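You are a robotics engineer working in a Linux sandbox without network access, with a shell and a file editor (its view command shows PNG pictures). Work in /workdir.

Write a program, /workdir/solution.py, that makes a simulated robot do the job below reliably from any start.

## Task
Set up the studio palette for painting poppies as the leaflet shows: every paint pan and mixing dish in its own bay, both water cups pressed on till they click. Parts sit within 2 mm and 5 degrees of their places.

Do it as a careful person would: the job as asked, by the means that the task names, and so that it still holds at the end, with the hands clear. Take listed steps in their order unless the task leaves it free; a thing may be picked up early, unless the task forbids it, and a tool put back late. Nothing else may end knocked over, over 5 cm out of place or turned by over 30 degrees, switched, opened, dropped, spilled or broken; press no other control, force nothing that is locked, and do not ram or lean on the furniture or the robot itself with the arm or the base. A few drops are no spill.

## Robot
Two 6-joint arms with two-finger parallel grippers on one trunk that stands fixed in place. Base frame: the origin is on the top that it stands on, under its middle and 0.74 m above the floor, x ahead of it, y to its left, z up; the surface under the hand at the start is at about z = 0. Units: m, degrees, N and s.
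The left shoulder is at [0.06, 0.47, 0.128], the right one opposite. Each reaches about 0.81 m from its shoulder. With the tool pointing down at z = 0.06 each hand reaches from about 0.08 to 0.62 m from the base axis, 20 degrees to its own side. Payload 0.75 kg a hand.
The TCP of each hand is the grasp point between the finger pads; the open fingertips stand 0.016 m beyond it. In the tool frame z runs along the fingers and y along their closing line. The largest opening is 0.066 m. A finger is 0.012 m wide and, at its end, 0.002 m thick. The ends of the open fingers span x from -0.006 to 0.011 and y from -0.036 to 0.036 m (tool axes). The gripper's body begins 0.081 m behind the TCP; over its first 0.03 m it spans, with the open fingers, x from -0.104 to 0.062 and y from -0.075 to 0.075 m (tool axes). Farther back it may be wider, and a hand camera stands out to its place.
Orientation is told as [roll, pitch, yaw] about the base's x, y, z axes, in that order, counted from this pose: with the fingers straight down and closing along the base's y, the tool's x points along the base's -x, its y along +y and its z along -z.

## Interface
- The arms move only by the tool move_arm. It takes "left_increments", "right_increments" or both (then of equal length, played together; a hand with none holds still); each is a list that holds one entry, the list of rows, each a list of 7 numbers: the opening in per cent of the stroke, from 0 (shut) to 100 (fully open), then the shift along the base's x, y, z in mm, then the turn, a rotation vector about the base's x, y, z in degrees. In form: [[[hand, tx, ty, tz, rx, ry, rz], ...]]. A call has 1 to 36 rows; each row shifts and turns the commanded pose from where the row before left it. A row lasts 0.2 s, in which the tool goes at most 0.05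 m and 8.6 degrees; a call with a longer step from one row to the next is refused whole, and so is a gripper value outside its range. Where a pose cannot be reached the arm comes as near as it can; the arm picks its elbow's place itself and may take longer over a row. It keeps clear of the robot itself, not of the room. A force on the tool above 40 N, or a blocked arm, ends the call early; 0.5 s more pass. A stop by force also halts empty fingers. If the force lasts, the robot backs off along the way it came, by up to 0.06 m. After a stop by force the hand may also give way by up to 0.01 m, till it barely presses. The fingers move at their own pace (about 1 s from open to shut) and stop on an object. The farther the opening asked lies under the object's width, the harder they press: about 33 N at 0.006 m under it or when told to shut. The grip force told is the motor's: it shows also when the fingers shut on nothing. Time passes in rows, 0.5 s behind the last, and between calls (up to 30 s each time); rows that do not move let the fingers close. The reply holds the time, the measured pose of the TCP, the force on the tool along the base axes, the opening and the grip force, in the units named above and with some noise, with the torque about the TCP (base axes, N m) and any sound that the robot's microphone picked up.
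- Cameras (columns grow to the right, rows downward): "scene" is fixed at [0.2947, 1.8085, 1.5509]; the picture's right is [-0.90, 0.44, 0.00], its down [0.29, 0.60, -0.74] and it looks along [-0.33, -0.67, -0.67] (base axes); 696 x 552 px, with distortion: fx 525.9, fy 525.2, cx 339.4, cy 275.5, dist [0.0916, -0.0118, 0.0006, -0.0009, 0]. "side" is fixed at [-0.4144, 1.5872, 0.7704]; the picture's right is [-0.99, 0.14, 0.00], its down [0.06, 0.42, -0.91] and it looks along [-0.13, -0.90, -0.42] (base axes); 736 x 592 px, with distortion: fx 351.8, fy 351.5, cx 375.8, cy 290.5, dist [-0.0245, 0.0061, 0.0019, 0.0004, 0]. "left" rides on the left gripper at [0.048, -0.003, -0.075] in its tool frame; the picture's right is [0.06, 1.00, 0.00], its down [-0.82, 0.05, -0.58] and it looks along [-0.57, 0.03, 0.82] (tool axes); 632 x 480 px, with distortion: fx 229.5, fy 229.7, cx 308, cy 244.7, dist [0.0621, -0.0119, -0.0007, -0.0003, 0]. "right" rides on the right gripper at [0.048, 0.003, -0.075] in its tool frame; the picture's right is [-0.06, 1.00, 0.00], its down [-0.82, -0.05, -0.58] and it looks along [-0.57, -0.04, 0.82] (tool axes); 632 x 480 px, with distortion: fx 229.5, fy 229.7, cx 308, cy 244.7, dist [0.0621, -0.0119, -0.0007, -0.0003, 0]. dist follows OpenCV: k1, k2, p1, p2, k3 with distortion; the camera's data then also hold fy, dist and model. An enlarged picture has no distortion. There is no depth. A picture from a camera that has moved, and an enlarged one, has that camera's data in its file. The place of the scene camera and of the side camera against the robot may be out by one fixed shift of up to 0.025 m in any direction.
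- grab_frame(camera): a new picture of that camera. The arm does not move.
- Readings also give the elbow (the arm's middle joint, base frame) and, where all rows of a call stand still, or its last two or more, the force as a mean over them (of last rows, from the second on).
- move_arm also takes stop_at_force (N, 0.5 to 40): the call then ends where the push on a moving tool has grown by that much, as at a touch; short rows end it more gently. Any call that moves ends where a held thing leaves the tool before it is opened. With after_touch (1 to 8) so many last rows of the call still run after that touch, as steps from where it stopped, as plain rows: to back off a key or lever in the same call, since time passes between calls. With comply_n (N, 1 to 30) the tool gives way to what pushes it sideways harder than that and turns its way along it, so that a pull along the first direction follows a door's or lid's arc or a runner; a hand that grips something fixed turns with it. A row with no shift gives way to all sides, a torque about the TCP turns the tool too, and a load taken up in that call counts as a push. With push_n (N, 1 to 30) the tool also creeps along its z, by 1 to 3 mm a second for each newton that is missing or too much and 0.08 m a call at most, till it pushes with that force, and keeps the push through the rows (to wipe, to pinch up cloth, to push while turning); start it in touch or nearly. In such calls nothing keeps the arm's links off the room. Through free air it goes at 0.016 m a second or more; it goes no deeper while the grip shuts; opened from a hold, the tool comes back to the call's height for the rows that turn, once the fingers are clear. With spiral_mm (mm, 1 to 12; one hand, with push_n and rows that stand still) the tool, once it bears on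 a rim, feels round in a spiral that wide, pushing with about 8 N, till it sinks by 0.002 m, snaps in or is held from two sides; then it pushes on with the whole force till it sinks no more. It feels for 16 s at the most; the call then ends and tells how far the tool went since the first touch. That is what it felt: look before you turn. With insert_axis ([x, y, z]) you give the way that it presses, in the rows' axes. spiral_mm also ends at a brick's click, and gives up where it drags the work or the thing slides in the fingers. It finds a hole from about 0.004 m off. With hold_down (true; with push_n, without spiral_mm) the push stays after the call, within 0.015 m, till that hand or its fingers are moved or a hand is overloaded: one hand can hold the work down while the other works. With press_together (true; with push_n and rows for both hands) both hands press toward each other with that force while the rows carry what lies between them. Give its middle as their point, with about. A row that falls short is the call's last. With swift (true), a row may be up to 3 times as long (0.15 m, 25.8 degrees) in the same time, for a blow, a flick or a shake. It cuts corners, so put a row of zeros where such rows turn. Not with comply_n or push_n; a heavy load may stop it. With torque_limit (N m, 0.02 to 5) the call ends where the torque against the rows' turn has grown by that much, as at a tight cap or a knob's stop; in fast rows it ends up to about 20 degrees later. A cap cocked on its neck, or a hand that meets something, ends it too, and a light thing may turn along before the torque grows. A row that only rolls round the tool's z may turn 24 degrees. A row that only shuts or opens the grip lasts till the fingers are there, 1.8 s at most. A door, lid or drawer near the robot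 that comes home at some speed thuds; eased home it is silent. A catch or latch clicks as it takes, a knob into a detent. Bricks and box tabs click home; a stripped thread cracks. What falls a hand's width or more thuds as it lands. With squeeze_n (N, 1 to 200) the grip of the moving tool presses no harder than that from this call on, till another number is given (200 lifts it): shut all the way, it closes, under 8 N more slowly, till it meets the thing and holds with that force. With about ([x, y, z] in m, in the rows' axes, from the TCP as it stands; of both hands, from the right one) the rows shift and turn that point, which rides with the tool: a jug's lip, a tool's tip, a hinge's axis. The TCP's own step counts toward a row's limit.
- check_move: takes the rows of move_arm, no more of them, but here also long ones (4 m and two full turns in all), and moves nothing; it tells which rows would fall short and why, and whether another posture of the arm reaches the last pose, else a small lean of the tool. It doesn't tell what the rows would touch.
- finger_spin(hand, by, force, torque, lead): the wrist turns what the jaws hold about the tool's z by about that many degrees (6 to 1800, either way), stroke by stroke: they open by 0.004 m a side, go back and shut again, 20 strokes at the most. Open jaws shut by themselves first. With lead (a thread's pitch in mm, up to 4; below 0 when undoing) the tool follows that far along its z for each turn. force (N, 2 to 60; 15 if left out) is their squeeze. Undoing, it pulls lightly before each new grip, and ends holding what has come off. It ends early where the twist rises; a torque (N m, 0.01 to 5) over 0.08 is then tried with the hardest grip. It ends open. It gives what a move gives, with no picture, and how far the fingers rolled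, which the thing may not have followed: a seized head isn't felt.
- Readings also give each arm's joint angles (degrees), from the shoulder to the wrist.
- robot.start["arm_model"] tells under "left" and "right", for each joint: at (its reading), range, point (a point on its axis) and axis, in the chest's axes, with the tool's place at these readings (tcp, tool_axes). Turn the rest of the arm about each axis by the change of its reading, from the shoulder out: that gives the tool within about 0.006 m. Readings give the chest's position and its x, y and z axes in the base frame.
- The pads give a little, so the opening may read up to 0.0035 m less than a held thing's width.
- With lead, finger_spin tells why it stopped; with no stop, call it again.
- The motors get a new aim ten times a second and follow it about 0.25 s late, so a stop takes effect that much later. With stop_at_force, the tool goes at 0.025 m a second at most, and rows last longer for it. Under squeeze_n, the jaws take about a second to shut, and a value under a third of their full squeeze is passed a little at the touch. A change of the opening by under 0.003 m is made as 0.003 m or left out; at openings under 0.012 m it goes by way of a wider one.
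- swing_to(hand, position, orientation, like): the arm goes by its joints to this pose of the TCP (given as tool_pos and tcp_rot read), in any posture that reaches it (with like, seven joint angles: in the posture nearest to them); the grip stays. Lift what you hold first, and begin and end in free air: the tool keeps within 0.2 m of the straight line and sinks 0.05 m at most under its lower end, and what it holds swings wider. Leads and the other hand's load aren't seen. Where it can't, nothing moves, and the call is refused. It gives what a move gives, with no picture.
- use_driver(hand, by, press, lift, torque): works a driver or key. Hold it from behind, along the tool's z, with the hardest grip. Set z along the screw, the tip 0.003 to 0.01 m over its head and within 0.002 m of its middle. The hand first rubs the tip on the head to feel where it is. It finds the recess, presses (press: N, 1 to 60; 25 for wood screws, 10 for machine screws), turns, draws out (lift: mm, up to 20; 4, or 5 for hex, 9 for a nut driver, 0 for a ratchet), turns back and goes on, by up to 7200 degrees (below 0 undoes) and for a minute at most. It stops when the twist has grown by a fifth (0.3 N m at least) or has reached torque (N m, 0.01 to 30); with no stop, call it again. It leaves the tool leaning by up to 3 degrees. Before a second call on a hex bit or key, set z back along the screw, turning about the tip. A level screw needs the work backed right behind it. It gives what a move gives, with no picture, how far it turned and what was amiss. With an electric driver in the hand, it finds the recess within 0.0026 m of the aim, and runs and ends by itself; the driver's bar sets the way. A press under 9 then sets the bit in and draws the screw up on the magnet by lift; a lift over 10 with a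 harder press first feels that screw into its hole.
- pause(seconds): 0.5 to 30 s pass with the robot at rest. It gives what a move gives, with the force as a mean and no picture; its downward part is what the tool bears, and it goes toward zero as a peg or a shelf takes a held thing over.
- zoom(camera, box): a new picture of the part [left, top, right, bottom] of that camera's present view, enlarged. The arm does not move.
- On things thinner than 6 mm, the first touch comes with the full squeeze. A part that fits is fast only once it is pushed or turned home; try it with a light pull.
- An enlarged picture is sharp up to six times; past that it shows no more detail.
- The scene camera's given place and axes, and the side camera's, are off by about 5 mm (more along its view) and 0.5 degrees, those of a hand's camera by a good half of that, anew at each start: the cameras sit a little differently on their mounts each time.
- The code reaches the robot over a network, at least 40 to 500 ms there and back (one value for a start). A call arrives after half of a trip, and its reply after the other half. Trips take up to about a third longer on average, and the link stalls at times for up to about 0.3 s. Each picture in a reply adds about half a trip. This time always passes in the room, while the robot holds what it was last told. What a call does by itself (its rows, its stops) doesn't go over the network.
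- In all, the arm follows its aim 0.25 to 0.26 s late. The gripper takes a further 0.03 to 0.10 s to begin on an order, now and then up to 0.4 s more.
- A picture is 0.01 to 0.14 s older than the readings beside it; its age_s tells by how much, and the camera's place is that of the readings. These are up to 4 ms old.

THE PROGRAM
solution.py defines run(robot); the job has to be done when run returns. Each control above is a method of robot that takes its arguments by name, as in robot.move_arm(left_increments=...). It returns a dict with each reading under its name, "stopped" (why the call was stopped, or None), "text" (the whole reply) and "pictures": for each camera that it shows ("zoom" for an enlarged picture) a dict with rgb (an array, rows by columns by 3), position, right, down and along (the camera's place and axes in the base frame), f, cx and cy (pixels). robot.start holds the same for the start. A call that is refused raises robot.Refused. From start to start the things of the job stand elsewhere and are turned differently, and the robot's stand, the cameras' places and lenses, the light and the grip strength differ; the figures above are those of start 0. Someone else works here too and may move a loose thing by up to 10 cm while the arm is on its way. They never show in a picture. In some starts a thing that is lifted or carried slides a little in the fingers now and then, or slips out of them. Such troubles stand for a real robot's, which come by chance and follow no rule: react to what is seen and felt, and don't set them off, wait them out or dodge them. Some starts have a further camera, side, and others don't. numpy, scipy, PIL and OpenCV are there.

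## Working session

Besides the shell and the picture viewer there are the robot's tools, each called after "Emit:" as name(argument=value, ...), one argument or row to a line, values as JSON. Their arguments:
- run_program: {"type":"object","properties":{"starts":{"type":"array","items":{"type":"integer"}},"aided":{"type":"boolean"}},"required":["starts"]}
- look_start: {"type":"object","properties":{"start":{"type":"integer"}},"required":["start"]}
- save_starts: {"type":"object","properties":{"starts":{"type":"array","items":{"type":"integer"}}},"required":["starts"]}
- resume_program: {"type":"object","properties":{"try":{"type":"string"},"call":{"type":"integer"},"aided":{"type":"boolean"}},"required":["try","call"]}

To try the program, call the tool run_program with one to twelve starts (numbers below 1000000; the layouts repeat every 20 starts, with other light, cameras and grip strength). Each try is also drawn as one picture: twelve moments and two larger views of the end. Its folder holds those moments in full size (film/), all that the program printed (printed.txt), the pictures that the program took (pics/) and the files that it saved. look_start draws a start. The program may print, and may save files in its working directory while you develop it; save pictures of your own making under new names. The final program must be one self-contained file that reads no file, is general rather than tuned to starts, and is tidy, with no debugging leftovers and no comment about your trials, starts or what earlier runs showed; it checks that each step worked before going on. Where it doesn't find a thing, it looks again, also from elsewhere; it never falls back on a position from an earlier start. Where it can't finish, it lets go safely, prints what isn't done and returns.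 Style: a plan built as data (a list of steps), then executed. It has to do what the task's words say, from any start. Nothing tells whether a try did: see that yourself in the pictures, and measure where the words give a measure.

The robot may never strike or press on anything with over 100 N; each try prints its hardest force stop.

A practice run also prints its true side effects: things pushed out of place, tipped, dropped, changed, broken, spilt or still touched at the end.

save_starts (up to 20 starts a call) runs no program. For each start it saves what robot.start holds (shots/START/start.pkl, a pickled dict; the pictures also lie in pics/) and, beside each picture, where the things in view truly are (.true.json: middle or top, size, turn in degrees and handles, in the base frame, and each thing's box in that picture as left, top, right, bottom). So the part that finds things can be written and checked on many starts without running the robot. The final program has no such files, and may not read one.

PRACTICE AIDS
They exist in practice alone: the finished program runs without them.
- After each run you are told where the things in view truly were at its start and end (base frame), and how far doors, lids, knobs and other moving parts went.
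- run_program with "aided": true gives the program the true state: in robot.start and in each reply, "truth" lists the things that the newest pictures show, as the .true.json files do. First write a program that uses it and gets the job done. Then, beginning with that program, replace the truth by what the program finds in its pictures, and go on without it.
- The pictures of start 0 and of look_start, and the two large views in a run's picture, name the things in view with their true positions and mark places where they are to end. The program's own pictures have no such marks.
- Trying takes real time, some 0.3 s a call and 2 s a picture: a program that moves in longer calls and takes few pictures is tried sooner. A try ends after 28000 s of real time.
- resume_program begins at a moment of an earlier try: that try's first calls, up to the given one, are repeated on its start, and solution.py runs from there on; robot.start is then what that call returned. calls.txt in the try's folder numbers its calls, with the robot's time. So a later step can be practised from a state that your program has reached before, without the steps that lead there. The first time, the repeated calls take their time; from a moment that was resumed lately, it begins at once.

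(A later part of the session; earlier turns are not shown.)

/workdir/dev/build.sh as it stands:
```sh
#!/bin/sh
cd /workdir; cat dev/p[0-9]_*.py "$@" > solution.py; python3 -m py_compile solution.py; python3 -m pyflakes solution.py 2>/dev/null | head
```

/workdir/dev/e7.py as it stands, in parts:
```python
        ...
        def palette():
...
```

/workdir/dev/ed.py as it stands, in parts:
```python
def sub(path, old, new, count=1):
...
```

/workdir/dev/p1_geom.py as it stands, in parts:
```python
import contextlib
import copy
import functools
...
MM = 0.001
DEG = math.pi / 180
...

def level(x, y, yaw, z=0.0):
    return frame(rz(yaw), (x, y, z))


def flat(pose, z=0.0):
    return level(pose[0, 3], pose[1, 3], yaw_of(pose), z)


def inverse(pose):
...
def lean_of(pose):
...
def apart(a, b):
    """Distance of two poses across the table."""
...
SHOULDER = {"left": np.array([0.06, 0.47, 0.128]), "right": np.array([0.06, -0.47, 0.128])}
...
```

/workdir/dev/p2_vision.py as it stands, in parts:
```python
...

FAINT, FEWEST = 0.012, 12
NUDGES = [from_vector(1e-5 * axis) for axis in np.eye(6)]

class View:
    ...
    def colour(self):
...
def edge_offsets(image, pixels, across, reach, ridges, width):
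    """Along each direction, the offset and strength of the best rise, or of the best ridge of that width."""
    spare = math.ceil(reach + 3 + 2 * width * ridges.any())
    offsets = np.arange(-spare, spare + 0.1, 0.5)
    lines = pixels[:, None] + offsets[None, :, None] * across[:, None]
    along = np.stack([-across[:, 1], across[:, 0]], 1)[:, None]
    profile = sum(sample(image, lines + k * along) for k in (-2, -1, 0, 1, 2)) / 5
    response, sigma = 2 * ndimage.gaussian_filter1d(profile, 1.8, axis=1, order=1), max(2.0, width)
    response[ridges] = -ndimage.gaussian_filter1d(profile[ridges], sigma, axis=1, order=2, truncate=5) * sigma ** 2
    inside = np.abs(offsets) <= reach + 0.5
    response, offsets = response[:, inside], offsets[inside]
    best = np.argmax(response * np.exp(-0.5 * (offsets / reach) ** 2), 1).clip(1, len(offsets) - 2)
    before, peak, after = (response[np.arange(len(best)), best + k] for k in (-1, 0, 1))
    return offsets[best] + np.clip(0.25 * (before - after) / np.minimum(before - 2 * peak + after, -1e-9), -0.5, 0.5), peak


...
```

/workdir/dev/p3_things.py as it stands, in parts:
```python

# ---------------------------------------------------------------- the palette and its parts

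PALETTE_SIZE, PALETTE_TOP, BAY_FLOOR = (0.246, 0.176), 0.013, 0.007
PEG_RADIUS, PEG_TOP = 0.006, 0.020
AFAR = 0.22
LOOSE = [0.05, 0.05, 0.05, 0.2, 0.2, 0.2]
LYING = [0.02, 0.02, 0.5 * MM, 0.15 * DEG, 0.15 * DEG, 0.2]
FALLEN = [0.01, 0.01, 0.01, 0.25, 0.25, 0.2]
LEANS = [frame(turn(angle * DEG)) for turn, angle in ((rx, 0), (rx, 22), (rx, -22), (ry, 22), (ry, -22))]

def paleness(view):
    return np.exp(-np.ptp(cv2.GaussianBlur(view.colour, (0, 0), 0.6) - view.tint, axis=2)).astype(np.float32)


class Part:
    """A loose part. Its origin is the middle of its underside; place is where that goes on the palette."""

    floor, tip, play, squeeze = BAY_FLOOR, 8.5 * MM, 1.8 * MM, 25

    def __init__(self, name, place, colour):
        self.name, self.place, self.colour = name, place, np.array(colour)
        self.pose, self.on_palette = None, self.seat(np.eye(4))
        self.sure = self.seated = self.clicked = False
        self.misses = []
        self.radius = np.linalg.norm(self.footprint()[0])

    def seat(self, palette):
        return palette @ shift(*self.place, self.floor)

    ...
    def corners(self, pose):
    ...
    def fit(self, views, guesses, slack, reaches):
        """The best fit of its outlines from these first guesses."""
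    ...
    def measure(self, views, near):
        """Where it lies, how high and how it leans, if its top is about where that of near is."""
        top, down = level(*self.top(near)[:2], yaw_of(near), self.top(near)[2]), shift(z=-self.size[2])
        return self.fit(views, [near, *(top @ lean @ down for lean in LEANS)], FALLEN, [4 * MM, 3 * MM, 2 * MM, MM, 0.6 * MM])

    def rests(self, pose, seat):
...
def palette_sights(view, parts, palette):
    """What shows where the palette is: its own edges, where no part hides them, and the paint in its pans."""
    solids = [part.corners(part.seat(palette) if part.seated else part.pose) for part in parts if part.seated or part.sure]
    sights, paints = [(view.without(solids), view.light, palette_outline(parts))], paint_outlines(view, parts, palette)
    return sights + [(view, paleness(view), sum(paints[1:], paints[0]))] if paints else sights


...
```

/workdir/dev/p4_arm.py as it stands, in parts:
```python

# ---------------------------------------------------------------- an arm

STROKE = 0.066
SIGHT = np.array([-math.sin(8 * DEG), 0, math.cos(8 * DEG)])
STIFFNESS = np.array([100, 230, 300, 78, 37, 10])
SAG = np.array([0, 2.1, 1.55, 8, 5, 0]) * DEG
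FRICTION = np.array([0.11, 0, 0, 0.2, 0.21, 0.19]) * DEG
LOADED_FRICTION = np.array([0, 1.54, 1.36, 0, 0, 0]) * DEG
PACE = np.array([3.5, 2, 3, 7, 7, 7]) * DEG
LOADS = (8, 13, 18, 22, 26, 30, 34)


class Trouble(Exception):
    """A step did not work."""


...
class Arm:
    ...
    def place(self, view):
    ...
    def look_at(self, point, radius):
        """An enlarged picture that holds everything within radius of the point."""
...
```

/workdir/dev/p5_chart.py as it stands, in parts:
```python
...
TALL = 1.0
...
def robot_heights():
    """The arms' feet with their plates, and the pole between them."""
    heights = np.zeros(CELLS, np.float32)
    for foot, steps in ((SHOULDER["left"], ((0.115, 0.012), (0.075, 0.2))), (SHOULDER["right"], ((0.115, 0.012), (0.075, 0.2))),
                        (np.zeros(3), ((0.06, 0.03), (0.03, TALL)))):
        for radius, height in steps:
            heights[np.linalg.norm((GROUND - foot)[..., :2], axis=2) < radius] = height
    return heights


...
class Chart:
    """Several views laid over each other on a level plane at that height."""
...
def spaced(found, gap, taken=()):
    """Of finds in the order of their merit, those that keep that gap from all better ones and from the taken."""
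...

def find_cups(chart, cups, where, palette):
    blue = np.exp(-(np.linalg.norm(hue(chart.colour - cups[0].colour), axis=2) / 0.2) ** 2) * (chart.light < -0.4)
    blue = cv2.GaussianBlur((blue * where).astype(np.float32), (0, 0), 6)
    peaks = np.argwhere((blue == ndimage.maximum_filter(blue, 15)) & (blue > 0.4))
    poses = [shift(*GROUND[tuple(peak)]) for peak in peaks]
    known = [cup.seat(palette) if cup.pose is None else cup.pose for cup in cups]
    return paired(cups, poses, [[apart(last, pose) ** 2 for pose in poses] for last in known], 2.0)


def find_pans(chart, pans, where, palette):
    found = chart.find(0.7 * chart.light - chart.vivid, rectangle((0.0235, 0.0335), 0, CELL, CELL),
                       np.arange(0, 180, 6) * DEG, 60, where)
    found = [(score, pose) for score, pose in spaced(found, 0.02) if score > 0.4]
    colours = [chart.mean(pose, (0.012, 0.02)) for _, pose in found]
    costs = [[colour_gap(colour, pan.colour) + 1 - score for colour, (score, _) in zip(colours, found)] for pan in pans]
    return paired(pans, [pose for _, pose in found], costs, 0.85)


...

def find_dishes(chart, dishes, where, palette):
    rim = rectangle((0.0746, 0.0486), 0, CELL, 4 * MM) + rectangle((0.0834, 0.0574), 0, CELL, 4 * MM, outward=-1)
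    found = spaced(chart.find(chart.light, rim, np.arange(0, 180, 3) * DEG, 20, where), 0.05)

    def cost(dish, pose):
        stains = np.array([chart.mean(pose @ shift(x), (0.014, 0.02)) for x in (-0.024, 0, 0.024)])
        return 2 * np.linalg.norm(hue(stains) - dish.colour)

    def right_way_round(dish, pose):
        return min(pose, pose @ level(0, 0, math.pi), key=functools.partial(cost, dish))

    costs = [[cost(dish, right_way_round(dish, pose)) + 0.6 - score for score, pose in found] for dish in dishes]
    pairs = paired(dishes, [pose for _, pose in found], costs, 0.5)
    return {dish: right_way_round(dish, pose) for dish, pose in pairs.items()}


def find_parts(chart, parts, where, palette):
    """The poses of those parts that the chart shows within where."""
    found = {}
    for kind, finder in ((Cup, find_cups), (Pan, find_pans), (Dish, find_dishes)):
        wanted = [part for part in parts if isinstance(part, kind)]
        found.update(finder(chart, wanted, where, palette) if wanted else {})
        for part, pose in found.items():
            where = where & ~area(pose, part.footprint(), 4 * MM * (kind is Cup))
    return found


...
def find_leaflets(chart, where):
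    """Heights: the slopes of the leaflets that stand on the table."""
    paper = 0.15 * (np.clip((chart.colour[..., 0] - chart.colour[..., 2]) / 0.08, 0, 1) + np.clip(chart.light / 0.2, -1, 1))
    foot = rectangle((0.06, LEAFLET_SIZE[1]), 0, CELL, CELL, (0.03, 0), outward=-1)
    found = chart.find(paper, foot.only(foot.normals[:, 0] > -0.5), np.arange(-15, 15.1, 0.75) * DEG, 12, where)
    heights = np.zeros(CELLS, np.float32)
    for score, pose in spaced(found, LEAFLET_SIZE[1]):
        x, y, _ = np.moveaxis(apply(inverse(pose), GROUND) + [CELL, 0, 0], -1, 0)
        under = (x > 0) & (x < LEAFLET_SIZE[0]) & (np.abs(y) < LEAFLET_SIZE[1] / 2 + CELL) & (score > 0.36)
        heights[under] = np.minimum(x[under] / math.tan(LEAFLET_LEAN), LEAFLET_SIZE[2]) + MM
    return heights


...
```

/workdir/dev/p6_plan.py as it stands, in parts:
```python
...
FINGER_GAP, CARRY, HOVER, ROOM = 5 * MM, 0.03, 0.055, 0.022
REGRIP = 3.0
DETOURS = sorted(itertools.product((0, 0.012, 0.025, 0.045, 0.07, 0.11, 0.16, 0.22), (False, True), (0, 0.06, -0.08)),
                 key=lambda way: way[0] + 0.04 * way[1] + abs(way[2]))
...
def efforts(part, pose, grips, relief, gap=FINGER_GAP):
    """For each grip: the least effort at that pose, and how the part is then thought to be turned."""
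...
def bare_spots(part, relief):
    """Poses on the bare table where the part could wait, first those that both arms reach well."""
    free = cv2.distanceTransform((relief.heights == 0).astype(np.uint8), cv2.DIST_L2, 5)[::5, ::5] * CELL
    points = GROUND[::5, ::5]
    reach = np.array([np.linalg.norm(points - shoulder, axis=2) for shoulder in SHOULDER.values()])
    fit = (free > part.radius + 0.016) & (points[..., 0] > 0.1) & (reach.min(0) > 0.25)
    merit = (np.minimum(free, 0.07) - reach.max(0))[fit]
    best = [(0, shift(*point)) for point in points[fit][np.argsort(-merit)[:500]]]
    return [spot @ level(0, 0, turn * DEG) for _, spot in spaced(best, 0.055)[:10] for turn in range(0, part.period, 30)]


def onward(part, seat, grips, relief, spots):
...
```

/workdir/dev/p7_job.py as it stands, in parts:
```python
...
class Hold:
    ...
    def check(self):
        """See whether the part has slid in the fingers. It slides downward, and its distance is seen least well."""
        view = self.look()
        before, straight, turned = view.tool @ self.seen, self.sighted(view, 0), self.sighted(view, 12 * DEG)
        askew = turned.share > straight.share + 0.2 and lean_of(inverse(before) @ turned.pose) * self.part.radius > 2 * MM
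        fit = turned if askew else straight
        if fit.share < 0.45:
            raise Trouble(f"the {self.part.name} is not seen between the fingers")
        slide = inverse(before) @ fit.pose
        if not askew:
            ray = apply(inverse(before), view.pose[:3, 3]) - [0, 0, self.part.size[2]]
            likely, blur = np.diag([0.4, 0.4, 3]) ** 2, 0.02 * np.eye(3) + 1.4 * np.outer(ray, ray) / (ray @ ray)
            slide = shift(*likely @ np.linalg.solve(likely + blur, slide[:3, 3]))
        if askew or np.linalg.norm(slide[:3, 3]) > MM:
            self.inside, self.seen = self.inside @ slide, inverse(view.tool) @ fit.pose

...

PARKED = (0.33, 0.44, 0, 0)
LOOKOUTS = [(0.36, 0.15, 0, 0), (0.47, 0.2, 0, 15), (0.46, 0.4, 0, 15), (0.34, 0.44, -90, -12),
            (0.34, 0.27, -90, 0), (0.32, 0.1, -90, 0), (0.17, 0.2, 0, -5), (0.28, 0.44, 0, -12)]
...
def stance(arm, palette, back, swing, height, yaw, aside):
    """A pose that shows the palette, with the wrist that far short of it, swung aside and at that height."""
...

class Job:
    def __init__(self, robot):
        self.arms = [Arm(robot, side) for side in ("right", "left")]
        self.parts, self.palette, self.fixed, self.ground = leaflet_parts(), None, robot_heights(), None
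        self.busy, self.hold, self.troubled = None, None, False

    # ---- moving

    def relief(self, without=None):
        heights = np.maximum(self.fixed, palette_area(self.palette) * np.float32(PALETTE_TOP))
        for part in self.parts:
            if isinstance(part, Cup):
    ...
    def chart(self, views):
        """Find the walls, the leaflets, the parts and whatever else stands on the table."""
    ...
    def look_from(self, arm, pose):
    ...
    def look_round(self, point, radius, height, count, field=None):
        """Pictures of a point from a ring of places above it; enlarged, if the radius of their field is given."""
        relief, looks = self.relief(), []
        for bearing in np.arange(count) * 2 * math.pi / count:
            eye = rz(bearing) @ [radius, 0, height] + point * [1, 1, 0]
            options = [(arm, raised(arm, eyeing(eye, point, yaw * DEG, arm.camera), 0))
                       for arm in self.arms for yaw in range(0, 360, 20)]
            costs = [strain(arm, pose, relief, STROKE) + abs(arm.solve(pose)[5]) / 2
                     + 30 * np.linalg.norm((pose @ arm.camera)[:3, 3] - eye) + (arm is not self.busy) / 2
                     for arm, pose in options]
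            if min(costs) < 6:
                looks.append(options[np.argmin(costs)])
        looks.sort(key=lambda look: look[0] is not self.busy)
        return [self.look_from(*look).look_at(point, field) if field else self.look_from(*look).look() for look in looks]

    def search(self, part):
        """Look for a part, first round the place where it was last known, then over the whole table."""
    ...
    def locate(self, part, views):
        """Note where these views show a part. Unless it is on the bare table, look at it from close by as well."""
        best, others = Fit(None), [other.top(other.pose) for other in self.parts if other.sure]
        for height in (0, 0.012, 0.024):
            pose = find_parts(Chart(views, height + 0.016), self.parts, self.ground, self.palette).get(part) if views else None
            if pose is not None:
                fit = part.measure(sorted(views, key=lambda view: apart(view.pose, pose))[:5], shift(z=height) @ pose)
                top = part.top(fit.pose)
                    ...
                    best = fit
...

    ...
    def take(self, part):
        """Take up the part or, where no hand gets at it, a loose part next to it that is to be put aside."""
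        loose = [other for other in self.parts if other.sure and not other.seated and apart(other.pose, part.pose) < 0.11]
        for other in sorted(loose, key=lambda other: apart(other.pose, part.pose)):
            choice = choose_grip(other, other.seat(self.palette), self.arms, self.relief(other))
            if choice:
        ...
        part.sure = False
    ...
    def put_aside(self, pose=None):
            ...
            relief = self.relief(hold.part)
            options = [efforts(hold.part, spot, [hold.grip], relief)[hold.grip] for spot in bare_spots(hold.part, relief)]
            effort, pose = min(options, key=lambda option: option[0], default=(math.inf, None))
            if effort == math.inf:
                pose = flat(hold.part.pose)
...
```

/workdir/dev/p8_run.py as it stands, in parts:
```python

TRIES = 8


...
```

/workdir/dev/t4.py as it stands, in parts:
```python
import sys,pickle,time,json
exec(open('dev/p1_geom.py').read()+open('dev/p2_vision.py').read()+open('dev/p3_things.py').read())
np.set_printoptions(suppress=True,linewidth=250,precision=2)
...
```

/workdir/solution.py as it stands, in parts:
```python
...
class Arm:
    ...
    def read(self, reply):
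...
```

```bash
cd /workdir && sh dev/build.sh && awk 'length>120{print FILENAME":"FNR": "length}' dev/p[0-9]_*.py; python3 -m pyflakes solution.py; python3 - <<'E'
import ast,re,collections
src=open('/workdir/solution.py').read()
t=ast.parse(src)
names=set()
for n in ast.walk(t):
    if isinstance(n,(ast.FunctionDef,ast.ClassDef)): names.add(n.name)
    if isinstance(n,ast.Name) and isinstance(n.ctx,ast.Store): names.add(n.id)
    if isinstance(n,ast.Attribute) and isinstance(n.ctx,ast.Store): names.add(n.attr)
    if isinstance(n,ast.arg): names.add(n.arg)
    if isinstance(n,ast.alias): names.add((n.asname or n.name))
for n in sorted(names):
    c=len(re.findall(r'\b'+re.escape(n)+r'\b',src))
    if c<2: print('once',n)
# unused args
for n in ast.walk(t):
    if isinstance(n,ast.FunctionDef):
        used={x.id for x in ast.walk(n) if isinstance(x,ast.Name) and isinstance(x.ctx,ast.Load)}
        for a in n.args.args:
            if a.arg not in used and a.arg!='self': print('unused arg',n.name,a.arg)
        for x in ast.walk(n):
            if isinstance(x,ast.Name) and isinstance(x.ctx,ast.Store) and x.id not in used and x.id!='_': print('unused local',n.name,x.id)
E
cat dev/ed.py; cat dev/x_drop.py; cat dev/summ.py
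```

```text
dev/p2_vision.py:151: 123
dev/p3_things.py:76: 126
dev/p3_things.py:164: 123
dev/p5_chart.py:36: 128
dev/p5_chart.py:170: 124
dev/p6_plan.py:189: 121
dev/p7_job.py:68: 122
dev/p7_job.py:293: 121
dev/p7_job.py:307: 127
dev/p7_job.py:378: 122
dev/p7_job.py:436: 122
once __add__
once run
unused arg find_pans palette
unused arg find_dishes palette
def sub(path, old, new, count=1):
    path='/workdir/dev/'+path; s=open(path).read(); assert old in s, (path, old); open(path,'w').write(s.replace(old,new,count))
def cut(path, a, b, new):
    path='/workdir/dev/'+path; s=open(path).read(); i=s.index(a); j=s.index(b,i+1) if b else len(s); open(path,'w').write(s[:i]+new+s[j:])
# practice: let go of the part somewhere on the way
import random
_travel = Job.travel; RND = random.Random(); DROPPED = set()
def __travel(job, arm, pose):
    hold = job.hold
    if not DROPPED: RND.seed(int(job.palette[0, 3] * 1e6)); DROPPED.add(None)
    if hold and hold.part not in DROPPED and hold.chances > 0 and arm is hold.arm:
        DROPPED.add(hold.part)
        if RND.random() < (0.45 if isinstance(hold.part, Pan) else 0.8):
            way = route(arm, arm.pose, pose, job.relief(hold.part), round(arm.width, 3), apply(hold.inside, hold.part.footprint()))
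            over = palette_area(job.palette, 0.02); ks = [k for k, p in enumerate(way) if over[cells_of((p @ hold.inside)[:3, 3])]]
            if ks:
                arm.follow([arm.solve(p) for p in way[:RND.choice(ks) + 1]])
                note('DROP', hold.part.name, (inverse(job.palette) @ hold.pose)[:3, 3] / MM)
                arm.fingers(hold.grip.width + 0.008); arm.fingers(0)
                raise Trouble('let go')
    _travel(job, arm, pose)
Job.travel = __travel
exec(open('/workdir/dev/lib.py').read())
import re
def endstate(L):
    T={}
    for e in [e for e in L if e['name']=='view'][-6:]:
        for t in e['truth'] or []: T[t['name']+(str(np.round(np.array(t['centre'][:2])/.03)) if 'cup' in t['name'] else '')]=t
    if 'studio palette' not in T: return 'no truth'
    t=T['studio palette']; pal=level(*t['centre'][:2],t['yaw']*DEG); bad=[]; worst=0
    for p in leaflet_parts():
        c=[t for k,t in T.items() if (p.name.split()[0] if not isinstance(p,Cup) else 'cup') in k]; want=apply(p.seat(pal),[0,0,p.size[2]/2])
        t=min(c,key=lambda t:np.linalg.norm(t['centre']-want),default=None)
        if t is None: bad.append(p.name+'?'); continue
        d=t['centre']-want; worst=max(worst,np.hypot(*d[:2]))
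        if np.hypot(*d[:2])>2.6*MM or abs(d[2])>.6*MM or t['tilt']>2 or abs(wrap(t['yaw']*DEG-yaw_of(pal),p.period*DEG))>(2.5 if p.period>20 else 99)*DEG: bad.append(p.name)
    return f'OK {worst/MM:.1f}' if not bad else 'BAD '+','.join(bad)
for d in sorted(sum((glob.glob(f'/workdir/runs/{a}*') for a in sys.argv[1:]),[])):
    run=os.path.basename(d); L=load(run); tr=open(d+'/trace.txt').read().split('\n')
    sl=[round(float(l.split('[')[1].split()[2]),1) for l in tr if 'SLID' in l]
    F=max(np.linalg.norm(e['r'][s+'_force']) for e in L if 'r' in e and 'left_force' in e['r'] for s in('left','right'))
    ins=[];k=0
    for l in tr:
        if 'bring' in l: k+=1
        if ' grip ' in l or 'END' in l: ins+=[k]*(k>0); k=0
    loads=[tr[i+1].split()[2] if 'load' in tr[i+1] else '?' for i,l in enumerate(tr) if 'heard' in l and 'snap' in l]
    print(run,f'L{int(run.split("start")[1])%20}',endstate(L),'slid',sl,'F',round(F),'brings',''.join(np.base_repr(min(k,35),36) for k in ins),'click',loads,'miss',sum('MISS' in l for l in tr),
          'rest',max([float(l.split()[-1]) for l in tr if 'rests' in l],default=0),[l.split('TROUBLE')[1][:40] for l in tr if 'TROUBLE' in l][:6])
python3.13: No module named pyflakes
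```

```bash
cd /workdir && cp -r dev /tmp/dev_backup_033 2>/dev/null; python3 - <<'E'
exec(open('/workdir/dev/ed.py').read())
sub('p1_geom.py','import contextlib\n','''"""Set up the studio palette: ten paint pans, two mixing dishes and two water cups.

The hand cameras find the palette, which also serves to calibrate each arm, and chart the table. Then one part
after the other is taken, checked in the fingers, eased into its place and inspected; the cups are pressed till
they click. A part that has been moved or has slipped out is looked for again. Units: metres, radians, newtons.
"""

import contextlib
''')
sub('p1_geom.py','''def level(x, y, yaw, z=0.0):
''','''def level(x, y, yaw, z=0.0):
    """A pose that does not lean."""
''')
sub('p1_geom.py','''def flat(pose, z=0.0):
''','''def flat(pose, z=0.0):
    """The pose laid level at that height."""
''')
sub('p2_vision.py','''FAINT, FEWEST = 0.012, 12
''','''FAINT, FEWEST = 0.012, 12  # the weakest edge that counts; the fewest outline points worth fitting
''')
sub('p2_vision.py','''    return offsets[best] + np.clip(0.25 * (before - after) / np.minimum(before - 2 * peak + after, -1e-9), -0.5, 0.5), peak
''','''    fine = 0.25 * (before - after) / np.minimum(before - 2 * peak + after, -1e-9)
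    return offsets[best] + fine.clip(-0.5, 0.5), peak
''')
sub('p3_things.py','''AFAR = 0.22
LOOSE =''','''AFAR = 0.22  # from this distance on, a thin rim is seen as a line

# How far a fit may stray from its guess: along x, y, z and about x, y, z.
LOOSE =''')
sub('p3_things.py','''    """A loose part. Its origin is the middle of its underside; place is where that goes on the palette."""
''','''    """A loose part. Its origin is the middle of its underside; place is where that goes on the palette.

    Seated, it stands at the height floor and within play of its place. The fingertips reach down to tip above its
    underside, across it at one of turns, and press with squeeze. Turned by period it looks the same.
    """
''')
sub('p3_things.py','''        return self.fit(views, [near, *(top @ lean @ down for lean in LEANS)], FALLEN, [4 * MM, 3 * MM, 2 * MM, MM, 0.6 * MM])
''','''        guesses = [near, *(top @ lean @ down for lean in LEANS)]
        return self.fit(views, guesses, FALLEN, [4 * MM, 3 * MM, 2 * MM, MM, 0.6 * MM])
''')
sub('p3_things.py','''    solids = [part.corners(part.seat(palette) if part.seated else part.pose) for part in parts if part.seated or part.sure]
''','''    solids = [part.corners(part.seat(palette) if part.seated else part.pose)
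              for part in parts if part.seated or part.sure]
''')
sub('p3_things.py','''def paleness(view):
''','''def paleness(view):
    """An image that is bright where the picture has little colour."""
''')
sub('p4_arm.py','''
# ---------------------------------------------------------------- an arm

STROKE = 0.066
SIGHT = np.array([-math.sin(8 * DEG), 0, math.cos(8 * DEG)])
STIFFNESS = np.array([100, 230, 300, 78, 37, 10])
SAG = np.array([0, 2.1, 1.55, 8, 5, 0]) * DEG
FRICTION = np.array([0.11, 0, 0, 0.2, 0.21, 0.19]) * DEG
LOADED_FRICTION = np.array([0, 1.54, 1.36, 0, 0, 0]) * DEG
PACE = np.array([3.5, 2, 3, 7, 7, 7]) * DEG
LOADS = (8, 13, 18, 22, 26, 30, 34)
''','''

# ---------------------------------------------------------------- an arm

STROKE = 0.066
SIGHT = np.array([-math.sin(8 * DEG), 0, math.cos(8 * DEG)])  # where the camera looks past the fingers, tool axes
LOADS = (8, 13, 18, 22, 26, 30, 34)  # the forces with which a cup is pressed, one after the other

# For each joint: torque to the radian; sag to the metre of lever; lag; more lag to the metre of lever; step to a row.
STIFFNESS = np.array([100, 230, 300, 78, 37, 10])
SAG = np.array([0, 2.1, 1.55, 8, 5, 0]) * DEG
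FRICTION = np.array([0.11, 0, 0, 0.2, 0.21, 0.19]) * DEG
LOADED_FRICTION = np.array([0, 1.54, 1.36, 0, 0, 0]) * DEG
PACE = np.array([3.5, 2, 3, 7, 7, 7]) * DEG
''')
sub('p3_things.py','''
# ---------------------------------------------------------------- the palette and its parts''','''

# ---------------------------------------------------------------- the palette and its parts''')
sub('p5_chart.py','''    for foot, steps in ((SHOULDER["left"], ((0.115, 0.012), (0.075, 0.2))), (SHOULDER["right"], ((0.115, 0.012), (0.075, 0.2))),
                        (np.zeros(3), ((0.06, 0.03), (0.03, TALL)))):
''','''    arm, pole = ((0.115, 0.012), (0.075, 0.2)), ((0.06, 0.03), (0.03, TALL))
    for foot, steps in ((SHOULDER["left"], arm), (SHOULDER["right"], arm), (np.zeros(3), pole)):
''')
sub('p5_chart.py','''    paper = 0.15 * (np.clip((chart.colour[..., 0] - chart.colour[..., 2]) / 0.08, 0, 1) + np.clip(chart.light / 0.2, -1, 1))
''','''    warmth = chart.colour[..., 0] - chart.colour[..., 2]
    paper = 0.15 * (np.clip(warmth / 0.08, 0, 1) + np.clip(chart.light / 0.2, -1, 1))
''')
# the finders take only what they need
sub('p5_chart.py','def find_cups(chart, cups, where, palette):','def find_cups(palette, chart, cups, where):')
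sub('p5_chart.py','def find_pans(chart, pans, where, palette):','def find_pans(chart, pans, where):')
sub('p5_chart.py','def find_dishes(chart, dishes, where, palette):','def find_dishes(chart, dishes, where):')
sub('p5_chart.py','((Cup, find_cups), (Pan, find_pans), (Dish, find_dishes))','((Cup, functools.partial(find_cups, palette)), (Pan, find_pans), (Dish, find_dishes))')
sub('p5_chart.py','finder(chart, wanted, where, palette)','finder(chart, wanted, where)')
sub('p6_plan.py','''    return [spot @ level(0, 0, turn * DEG) for _, spot in spaced(best, 0.055)[:10] for turn in range(0, part.period, 30)]
''','''    return [spot @ level(0, 0, turn * DEG)
            for _, spot in spaced(best, 0.055)[:10] for turn in range(0, part.period, 30)]
''')
sub('p6_plan.py','''REGRIP = 3.0
DETOURS''','''REGRIP = 3.0  # the effort of setting a part down and taking it up anew

# Ways between two poses, the simplest first: how much higher, whether upright, how much nearer to the shoulder.
DETOURS''')
sub('p7_job.py','''        askew = turned.share > straight.share + 0.2 and lean_of(inverse(before) @ turned.pose) * self.part.radius > 2 * MM
''','''        droop = lean_of(inverse(before) @ turned.pose) * self.part.radius
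        askew = turned.share > straight.share + 0.2 and droop > 2 * MM
''')
sub('p7_job.py','''        return [self.look_from(*look).look_at(point, field) if field else self.look_from(*look).look() for look in looks]
''','''        return [self.look_from(*look).look_at(point, field) if field else self.look_from(*look).look()
                for look in looks]
''')
sub('p7_job.py','''        for height in (0, 0.012, 0.024):
            pose = find_parts(Chart(views, height + 0.016), self.parts, self.ground, self.palette).get(part) if views else None
''','''        for height in (0, 0.012, 0.024) if views else ():
            pose = find_parts(Chart(views, height + 0.016), self.parts, self.ground, self.palette).get(part)
''')
sub('p7_job.py','''        loose = [other for other in self.parts if other.sure and not other.seated and apart(other.pose, part.pose) < 0.11]
''','''        loose = [other for other in self.parts
                 if other.sure and not other.seated and apart(other.pose, part.pose) < 0.11]
''')
sub('p7_job.py','''            options = [efforts(hold.part, spot, [hold.grip], relief)[hold.grip] for spot in bare_spots(hold.part, relief)]
''','''            options = [efforts(hold.part, spot, [hold.grip], relief)[hold.grip]
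                       for spot in bare_spots(hold.part, relief)]
''')
sub('p7_job.py','''class Job:
''','''class Job:
    """What is known of the table, and the steps of the job. Only one arm is busy over the table at a time."""

''')
sub('p7_job.py','''PARKED = (0.33, 0.44, 0, 0)
''','''# The arguments of lookout and of stance.
PARKED = (0.33, 0.44, 0, 0)
''')
sub('p8_run.py','''TRIES = 8
''','''# ---------------------------------------------------------------- the plan

TRIES = 8
''')
E
grep -n "find_cups\|find_pans\|find_dishes" dev/*.py | grep -v "^dev/p5" | head; sh dev/build.sh; awk 'length>120{print FILENAME":"FNR": "length}' solution.py; grep -n -B3 -A1 "^# -----" solution.py | head -70; wc -l solution.py
```

```text
21-DEG = math.pi / 180
22-
23-
24:# ---------------------------------------------------------------- poses and kinematics
25-
--
140-                     math.acos(max(-1.0, min(1.0, hand[2, 2]))), math.atan2(hand[2, 1], -hand[2, 0])])
141-
142-
143:# ---------------------------------------------------------------- pictures
144-
--
376-
377-
378-
379:# ---------------------------------------------------------------- the palette and its parts
380-
--
580-            Cup("second water cup", (0.095, -0.04), (-1.18, -0.93, -0.71))]
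581-
582-
583:# ---------------------------------------------------------------- an arm
584-
--
811-    return frame(turn, eye - turn @ camera[:3, 3])
812-
813-
814:# ---------------------------------------------------------------- the table from above
815-
--
1010-    return np.maximum(widened(heights, CELL), feet * np.float32(0.012))
1011-
1012-
1013:# ---------------------------------------------------------------- room to move
1014-
--
1232-    return (best, here[best][1], grips) if total[best] < math.inf else None
1233-
1234-
1235:# ---------------------------------------------------------------- a part in a hand
1236-
--
1359-        raise Trouble(f"the {self.part.name} does not find its peg")
1360-
1361-
1362:# ---------------------------------------------------------------- the job
1363-
--
1725-                self.press(cup)
1726-
1727-
1728:# ---------------------------------------------------------------- the plan
1729-
1759 solution.py
```

```bash
cd /workdir && python3 - <<'E'
import glob
for f in sorted(glob.glob('dev/p[0-9]_*.py')):
    s=open(f).read().strip('\n')+'\n'
    if not f.endswith('p1_geom.py'): s='\n\n'+s
    open(f,'w').write(s)
E
sh dev/build.sh; grep -c "" solution.py; python3 - <<'E'
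import re
s=open('/workdir/solution.py').read()
print(len(re.findall(r'\n\n\n\n',s)))
E
ls runs | tail -8; ls runs/032_start60 runs/030*|head -40; cat runs/032_start60/printed.txt | tail -5; cp solution.py ckpt/v033.py
```

```text
1758
0
030_start79
031_start58
031_start64
031_start66
032_start60
032_start68
032_start72
032_start77
runs/030_start67:
calls.txt
film
film.png
log.pkl
pics
printed.txt
solution.py
trace.txt

runs/030_start75:
calls.txt
film
film.png
log.pkl
pics
printed.txt
solution.py
trace.txt

runs/030_start76:
calls.txt
film
film.png
log.pkl
pics
printed.txt
solution.py
trace.txt

runs/030_start77:
calls.txt
film
film.png
log.pkl
pics
printed.txt
solution.py
trace.txt

 528   NOT FOUND lemon pan 5 true [0.313, -0.114, 0.013] yaw 175.0 tilt 90
 561   NOT FOUND lemon pan 16 true [0.313, -0.114, 0.013] yaw 175.0 tilt 90
Trouble: the lemon pan is not in sight
Not done: put the lemon pan in its place; put the grey pan in its place; put the ultramarine pan in its place; put the turquoise pan in its place; put the sap green pan in its place; put the violet pan in its place; put the plain dish in its place; put the divided dish in its place; put the first water cup in its place; press the first water cup till it clicks; put the second water cup in its place; press the second water cup till it clicks; look over the finished palette
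 562 END seated 4 pics 230 t 1721.50 real 1019.69 MB 538 cpu 198.02
```

Emit:
run_program(
  starts=[100,101,102,103,104],
)

```text
start 100: the program ran to its end; ended at 959 s after 435 calls; force stops 0; side effects: none; picture: runs/033_start100/film.png
truly, at the start (base frame, m): studio palette middle [0.383, 0.02, 0.01], turned -2.0 degrees; scarlet paint pan middle [0.199, -0.344, 0.008], turned -144.0 degrees; rose paint pan middle [0.302, 0.255, 0.008], turned 39.0 degrees; sienna paint pan middle [0.296, 0.326, 0.008], turned 23.0 degrees; orange paint pan middle [0.244, -0.195, 0.008], turned -149.0 degrees; lemon paint pan middle [0.272, -0.11, 0.008], turned -76.0 degrees; grey paint pan middle [0.483, -0.426, 0.008], turned -149.0 degrees; ultramarine paint pan middle [0.438, -0.232, 0.008], turned 16.0 degrees; turquoise paint pan middle [0.2, 0.058, 0.008], turned -175.0 degrees; sap green paint pan middle [0.397, 0.176, 0.008], turned 149.0 degrees; violet paint pan middle [0.3, -0.171, 0.008], turned 82.0 degrees; plain mixing dish middle [0.414, 0.266, 0.008], turned 44.0 degrees; divided mixing dish middle [0.514, -0.333, 0.008], turned -85.0 degrees; clip-on water cup middle [0.442, 0.38, 0.019], turned 118.0 degrees; clip-on water cup middle [0.371, -0.144, 0.019], turned 65.0 degrees; palette leaflet middle [0.635, 0.029, 0.133], turned -89.0 degrees
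truly, at the end (base frame, m): studio palette middle [0.382, 0.019, 0.01], turned -2.0 degrees; scarlet paint pan middle [0.286, 0.084, 0.015], turned -2.0 degrees; rose paint pan middle [0.322, 0.083, 0.015], turned -2.0 degrees; sienna paint pan middle [0.358, 0.082, 0.015], turned -2.0 degrees; orange paint pan middle [0.394, 0.08, 0.015], turned 178.0 degrees; lemon paint pan middle [0.43, 0.079, 0.015], turned -2.0 degrees; grey paint pan middle [0.281, -0.04, 0.015], turned 178.0 degrees; ultramarine paint pan middle [0.317, -0.041, 0.015], turned -2.0 degrees; turquoise paint pan middle [0.353, -0.042, 0.015], turned -2.0 degrees; sap green paint pan middle [0.389, -0.043, 0.015], turned -2.0 degrees; violet paint pan middle [0.425, -0.045, 0.015], turned -2.0 degrees; plain mixing dish middle [0.311, 0.021, 0.015], turned -2.0 degrees; divided mixing dish middle [0.399, 0.018, 0.015], turned -2.0 degrees; clip-on water cup middle [0.479, 0.055, 0.032], turned -18.0 degrees; clip-on water cup middle [0.476, -0.025, 0.032], turned 107.0 degrees; medium poppy stem middle [0.446, 0.452, 0.076], turned -90.0 degrees
Trouble: the violet pan does not go into its bay
Trouble: the second water cup is not where it was

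start 101: the program ran to its end; ended at 1225 s after 448 calls; force stops 0; side effects: none; picture: runs/033_start101/film.png
truly, at the start (base frame, m): studio palette middle [0.432, -0.019, 0.01], turned -87.0 degrees; scarlet paint pan middle [0.209, -0.094, 0.008], turned 166.0 degrees; rose paint pan middle [0.476, 0.372, 0.008], turned -17.0 degrees; sienna paint pan middle [0.451, 0.17, 0.008], turned 7.0 degrees; orange paint pan middle [0.309, -0.221, 0.008], turned -81.0 degrees; lemon paint pan middle [0.373, 0.195, 0.008], turned -18.0 degrees; grey paint pan middle [0.126, -0.214, 0.008], turned 96.0 degrees; ultramarine paint pan middle [0.269, -0.072, 0.008], turned -38.0 degrees; turquoise paint pan middle [0.28, 0.009, 0.008], turned 20.0 degrees; sap green paint pan middle [0.22, 0.064, 0.008], turned -20.0 degrees; violet paint pan middle [0.288, -0.281, 0.008], turned -157.0 degrees; plain mixing dish middle [0.563, 0.298, 0.008], turned 14.0 degrees; divided mixing dish middle [0.315, -0.398, 0.008], turned -3.0 degrees; clip-on water cup middle [0.165, 0.179, 0.019], turned -143.0 degrees; clip-on water cup middle [0.474, -0.25, 0.019], turned -4.0 degrees; palette leaflet middle [0.642, -0.015, 0.133], turned -90.0 degrees
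truly, at the end (base frame, m): studio palette middle [0.43, -0.019, 0.01], turned -87.0 degrees; scarlet paint pan middle [0.487, 0.083, 0.015], turned -87.0 degrees; rose paint pan middle [0.488, 0.048, 0.015], turned 93.0 degrees; sienna paint pan middle [0.491, 0.012, 0.015], turned -87.0 degrees; orange paint pan middle [0.493, -0.024, 0.015], turned 93.0 degrees; lemon paint pan middle [0.495, -0.06, 0.015], turned 93.0 degrees; grey paint pan middle [0.363, 0.077, 0.015], turned -87.0 degrees; ultramarine paint pan middle [0.365, 0.04, 0.015], turned -87.0 degrees; turquoise paint pan middle [0.367, 0.004, 0.015], turned 93.0 degrees; sap green paint pan middle [0.369, -0.031, 0.015], turned -87.0 degrees; violet paint pan middle [0.371, -0.067, 0.015], turned 93.0 degrees; plain mixing dish middle [0.426, 0.053, 0.015], turned -87.0 degrees; divided mixing dish middle [0.431, -0.036, 0.015], turned -87.0 degrees; clip-on water cup middle [0.396, -0.116, 0.032], turned -142.0 degrees; clip-on water cup middle [0.476, -0.111, 0.032], turned 74.0 degrees; medium poppy stem middle [0.446, 0.452, 0.076], turned -90.0 degrees
Trouble: the plain dish does not lie in its place

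start 102: the program ran to its end; ended at 902 s after 414 calls; force stops 0; side effects: none; picture: runs/033_start102/film.png
truly, at the start (base frame, m): studio palette middle [0.425, -0.256, 0.01], turned -92.0 degrees; scarlet paint pan middle [0.184, -0.313, 0.008], turned 74.0 degrees; rose paint pan middle [0.165, 0.128, 0.008], turned 117.0 degrees; sienna paint pan middle [0.519, 0.07, 0.008], turned 72.0 degrees; orange paint pan middle [0.283, -0.486, 0.008], turned 42.0 degrees; lemon paint pan middle [0.395, -0.088, 0.008], turned 128.0 degrees; grey paint pan middle [0.294, -0.26, 0.008], turned -150.0 degrees; ultramarine paint pan middle [0.437, -0.479, 0.008], turned -162.0 degrees; turquoise paint pan middle [0.29, -0.095, 0.008], turned 43.0 degrees; sap green paint pan middle [0.266, 0.204, 0.008], turned -179.0 degrees; violet paint pan middle [0.571, -0.497, 0.008], turned 87.0 degrees; plain mixing dish middle [0.418, 0.031, 0.008], turned 59.0 degrees; divided mixing dish middle [0.173, -0.595, 0.008], turned 179.0 degrees; clip-on water cup middle [0.202, -0.121, 0.019], turned -12.0 degrees; clip-on water cup middle [0.286, -0.408, 0.019], turned -43.0 degrees; long poppy stem middle [0.446, 0.336, 0.093], turned -90.0 degrees
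truly, at the end (base frame, m): studio palette middle [0.426, -0.256, 0.01], turned -92.0 degrees; scarlet paint pan middle [0.492, -0.159, 0.015], turned 88.0 degrees; rose paint pan middle [0.49, -0.195, 0.015], turned 88.0 degrees; sienna paint pan middle [0.489, -0.231, 0.015], turned 88.0 degrees; orange paint pan middle [0.488, -0.267, 0.015], turned 88.0 degrees; lemon paint pan middle [0.486, -0.303, 0.015], turned -92.0 degrees; grey paint pan middle [0.368, -0.155, 0.015], turned 88.0 degrees; ultramarine paint pan middle [0.366, -0.191, 0.015], turned 88.0 degrees; turquoise paint pan middle [0.365, -0.226, 0.015], turned -92.0 degrees; sap green paint pan middle [0.364, -0.263, 0.015], turned 88.0 degrees; violet paint pan middle [0.362, -0.298, 0.015], turned 88.0 degrees; plain mixing dish middle [0.428, -0.184, 0.015], turned -92.0 degrees; divided mixing dish middle [0.425, -0.274, 0.015], turned -92.0 degrees; clip-on water cup middle [0.382, -0.349, 0.032], turned -31.0 degrees; clip-on water cup middle [0.462, -0.352, 0.032], turned 150.0 degrees; long poppy stem middle [0.446, 0.336, 0.093], turned -90.0 degrees

start 103: the program ran to its end; ended at 920 s after 394 calls; force stops 0; side effects: none; picture: runs/033_start103/film.png
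truly, at the start (base frame, m): studio palette middle [0.195, -0.014, 0.01], turned -170.0 degrees; scarlet paint pan middle [0.287, -0.343, 0.008], turned -169.0 degrees; rose paint pan middle [0.471, -0.021, 0.008], turned 9.0 degrees; sienna paint pan middle [0.453, 0.126, 0.008], turned -10.0 degrees; orange paint pan middle [0.385, 0.012, 0.008], turned 136.0 degrees; lemon paint pan middle [0.496, 0.215, 0.008], turned -148.0 degrees; grey paint pan middle [0.49, -0.142, 0.008], turned -148.0 degrees; ultramarine paint pan middle [0.411, -0.266, 0.008], turned 173.0 degrees; turquoise paint pan middle [0.134, 0.199, 0.008], turned -45.0 degrees; sap green paint pan middle [0.228, 0.177, 0.008], turned -129.0 degrees; violet paint pan middle [0.284, -0.435, 0.008], turned 123.0 degrees; plain mixing dish middle [0.346, 0.367, 0.008], turned -20.0 degrees; divided mixing dish middle [0.512, -0.293, 0.008], turned 164.0 degrees; clip-on water cup middle [0.411, -0.097, 0.019], turned 9.0 degrees; clip-on water cup middle [0.354, -0.193, 0.019], turned -55.0 degrees; palette leaflet middle [0.642, -0.011, 0.133], turned -91.0 degrees
truly, at the end (base frame, m): studio palette middle [0.195, -0.014, 0.01], turned -170.0 degrees; scarlet paint pan middle [0.304, -0.058, 0.015], turned 10.0 degrees; rose paint pan middle [0.268, -0.064, 0.015], turned 10.0 degrees; sienna paint pan middle [0.233, -0.07, 0.015], turned 10.0 degrees; orange paint pan middle [0.198, -0.076, 0.015], turned -170.0 degrees; lemon paint pan middle [0.161, -0.083, 0.015], turned 10.0 degrees; grey paint pan middle [0.282, 0.064, 0.015], turned -170.0 degrees; ultramarine paint pan middle [0.247, 0.059, 0.015], turned -170.0 degrees; turquoise paint pan middle [0.211, 0.052, 0.015], turned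 10.0 degrees; sap green paint pan middle [0.176, 0.045, 0.015], turned 10.0 degrees; violet paint pan middle [0.14, 0.039, 0.015], turned 10.0 degrees; plain mixing dish middle [0.266, -0.001, 0.015], turned -170.0 degrees; divided mixing dish middle [0.178, -0.017, 0.015], turned -170.0 degrees; clip-on water cup middle [0.095, 0.009, 0.032], turned -57.0 degrees; clip-on water cup middle [0.109, -0.069, 0.032], turned -78.0 degrees; medium poppy stem middle [0.446, 0.452, 0.076], turned -90.0 degrees
Trouble: the fingers did not close on the grey pan

start 104: the program ran to its end; ended at 1062 s after 451 calls; force stops 0; side effects: none; picture: runs/033_start104/film.png
truly, at the start (base frame, m): studio palette middle [0.343, -0.036, 0.01], turned 8.0 degrees; scarlet paint pan middle [0.46, -0.331, 0.008], turned 166.0 degrees; rose paint pan middle [0.403, 0.145, 0.008], turned 113.0 degrees; sienna paint pan middle [0.48, 0.156, 0.008], turned 40.0 degrees; orange paint pan middle [0.163, -0.357, 0.008], turned 115.0 degrees; lemon paint pan middle [0.172, 0.273, 0.008], turned 89.0 degrees; grey paint pan middle [0.347, -0.297, 0.008], turned -74.0 degrees; ultramarine paint pan middle [0.361, -0.192, 0.008], turned 9.0 degrees; turquoise paint pan middle [0.279, 0.26, 0.008], turned -45.0 degrees; sap green paint pan middle [0.486, 0.263, 0.008], turned 171.0 degrees; violet paint pan middle [0.23, -0.311, 0.008], turned 71.0 degrees; plain mixing dish middle [0.599, 0.281, 0.008], turned 61.0 degrees; divided mixing dish middle [0.446, -0.239, 0.008], turned -5.0 degrees; clip-on water cup middle [0.238, 0.19, 0.019], turned 66.0 degrees; clip-on water cup middle [0.105, -0.181, 0.019], turned 61.0 degrees; palette leaflet middle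 [0.647, -0.059, 0.133], turned -90.0 degrees
truly, at the end (base frame, m): studio palette middle [0.343, -0.036, 0.01], turned 8.0 degrees; scarlet paint pan middle [0.236, 0.011, 0.015], turned -172.0 degrees; rose paint pan middle [0.272, 0.016, 0.015], turned 8.0 degrees; sienna paint pan middle [0.308, 0.021, 0.015], turned 8.0 degrees; orange paint pan middle [0.343, 0.026, 0.015], turned -171.0 degrees; lemon paint pan middle [0.379, 0.031, 0.015], turned -172.0 degrees; grey paint pan middle [0.254, -0.112, 0.015], turned -172.0 degrees; ultramarine paint pan middle [0.29, -0.106, 0.015], turned 8.0 degrees; turquoise paint pan middle [0.326, -0.101, 0.015], turned 8.0 degrees; sap green paint pan middle [0.361, -0.096, 0.015], turned 8.0 degrees; violet paint pan middle [0.397, -0.091, 0.015], turned 9.0 degrees; plain mixing dish middle [0.273, -0.047, 0.015], turned 8.0 degrees; divided mixing dish middle [0.361, -0.033, 0.015], turned 9.0 degrees; clip-on water cup middle [0.431, 0.017, 0.032], turned 17.0 degrees; clip-on water cup middle [0.443, -0.062, 0.032], turned -51.0 degrees; medium poppy stem middle [0.446, 0.452, 0.076], turned -90.0 degrees
Trouble: the fingers did not close on the scarlet pan
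```

```bash
cd /workdir && ls runs/033_start100 runs/033_start100/film | head -30; grep -rl "truly" runs/033_start100 --include=*.txt --include=*.json | head; tail -3 runs/033_start100/calls.txt | cut -c1-300
```

```text
runs/033_start100:
calls.txt
film
film.png
pics
printed.txt
solution.py

runs/033_start100/film:
00_0s.png
01_29s.png
02_77s.png
03_107s.png
04_173s.png
05_230s.png
06_320s.png
07_399s.png
08_559s.png
09_693s.png
10_909s.png
11_959s.png
433 949.9 s move_arm
434 950.0 s grab_frame
435 959.0 s move_arm
```

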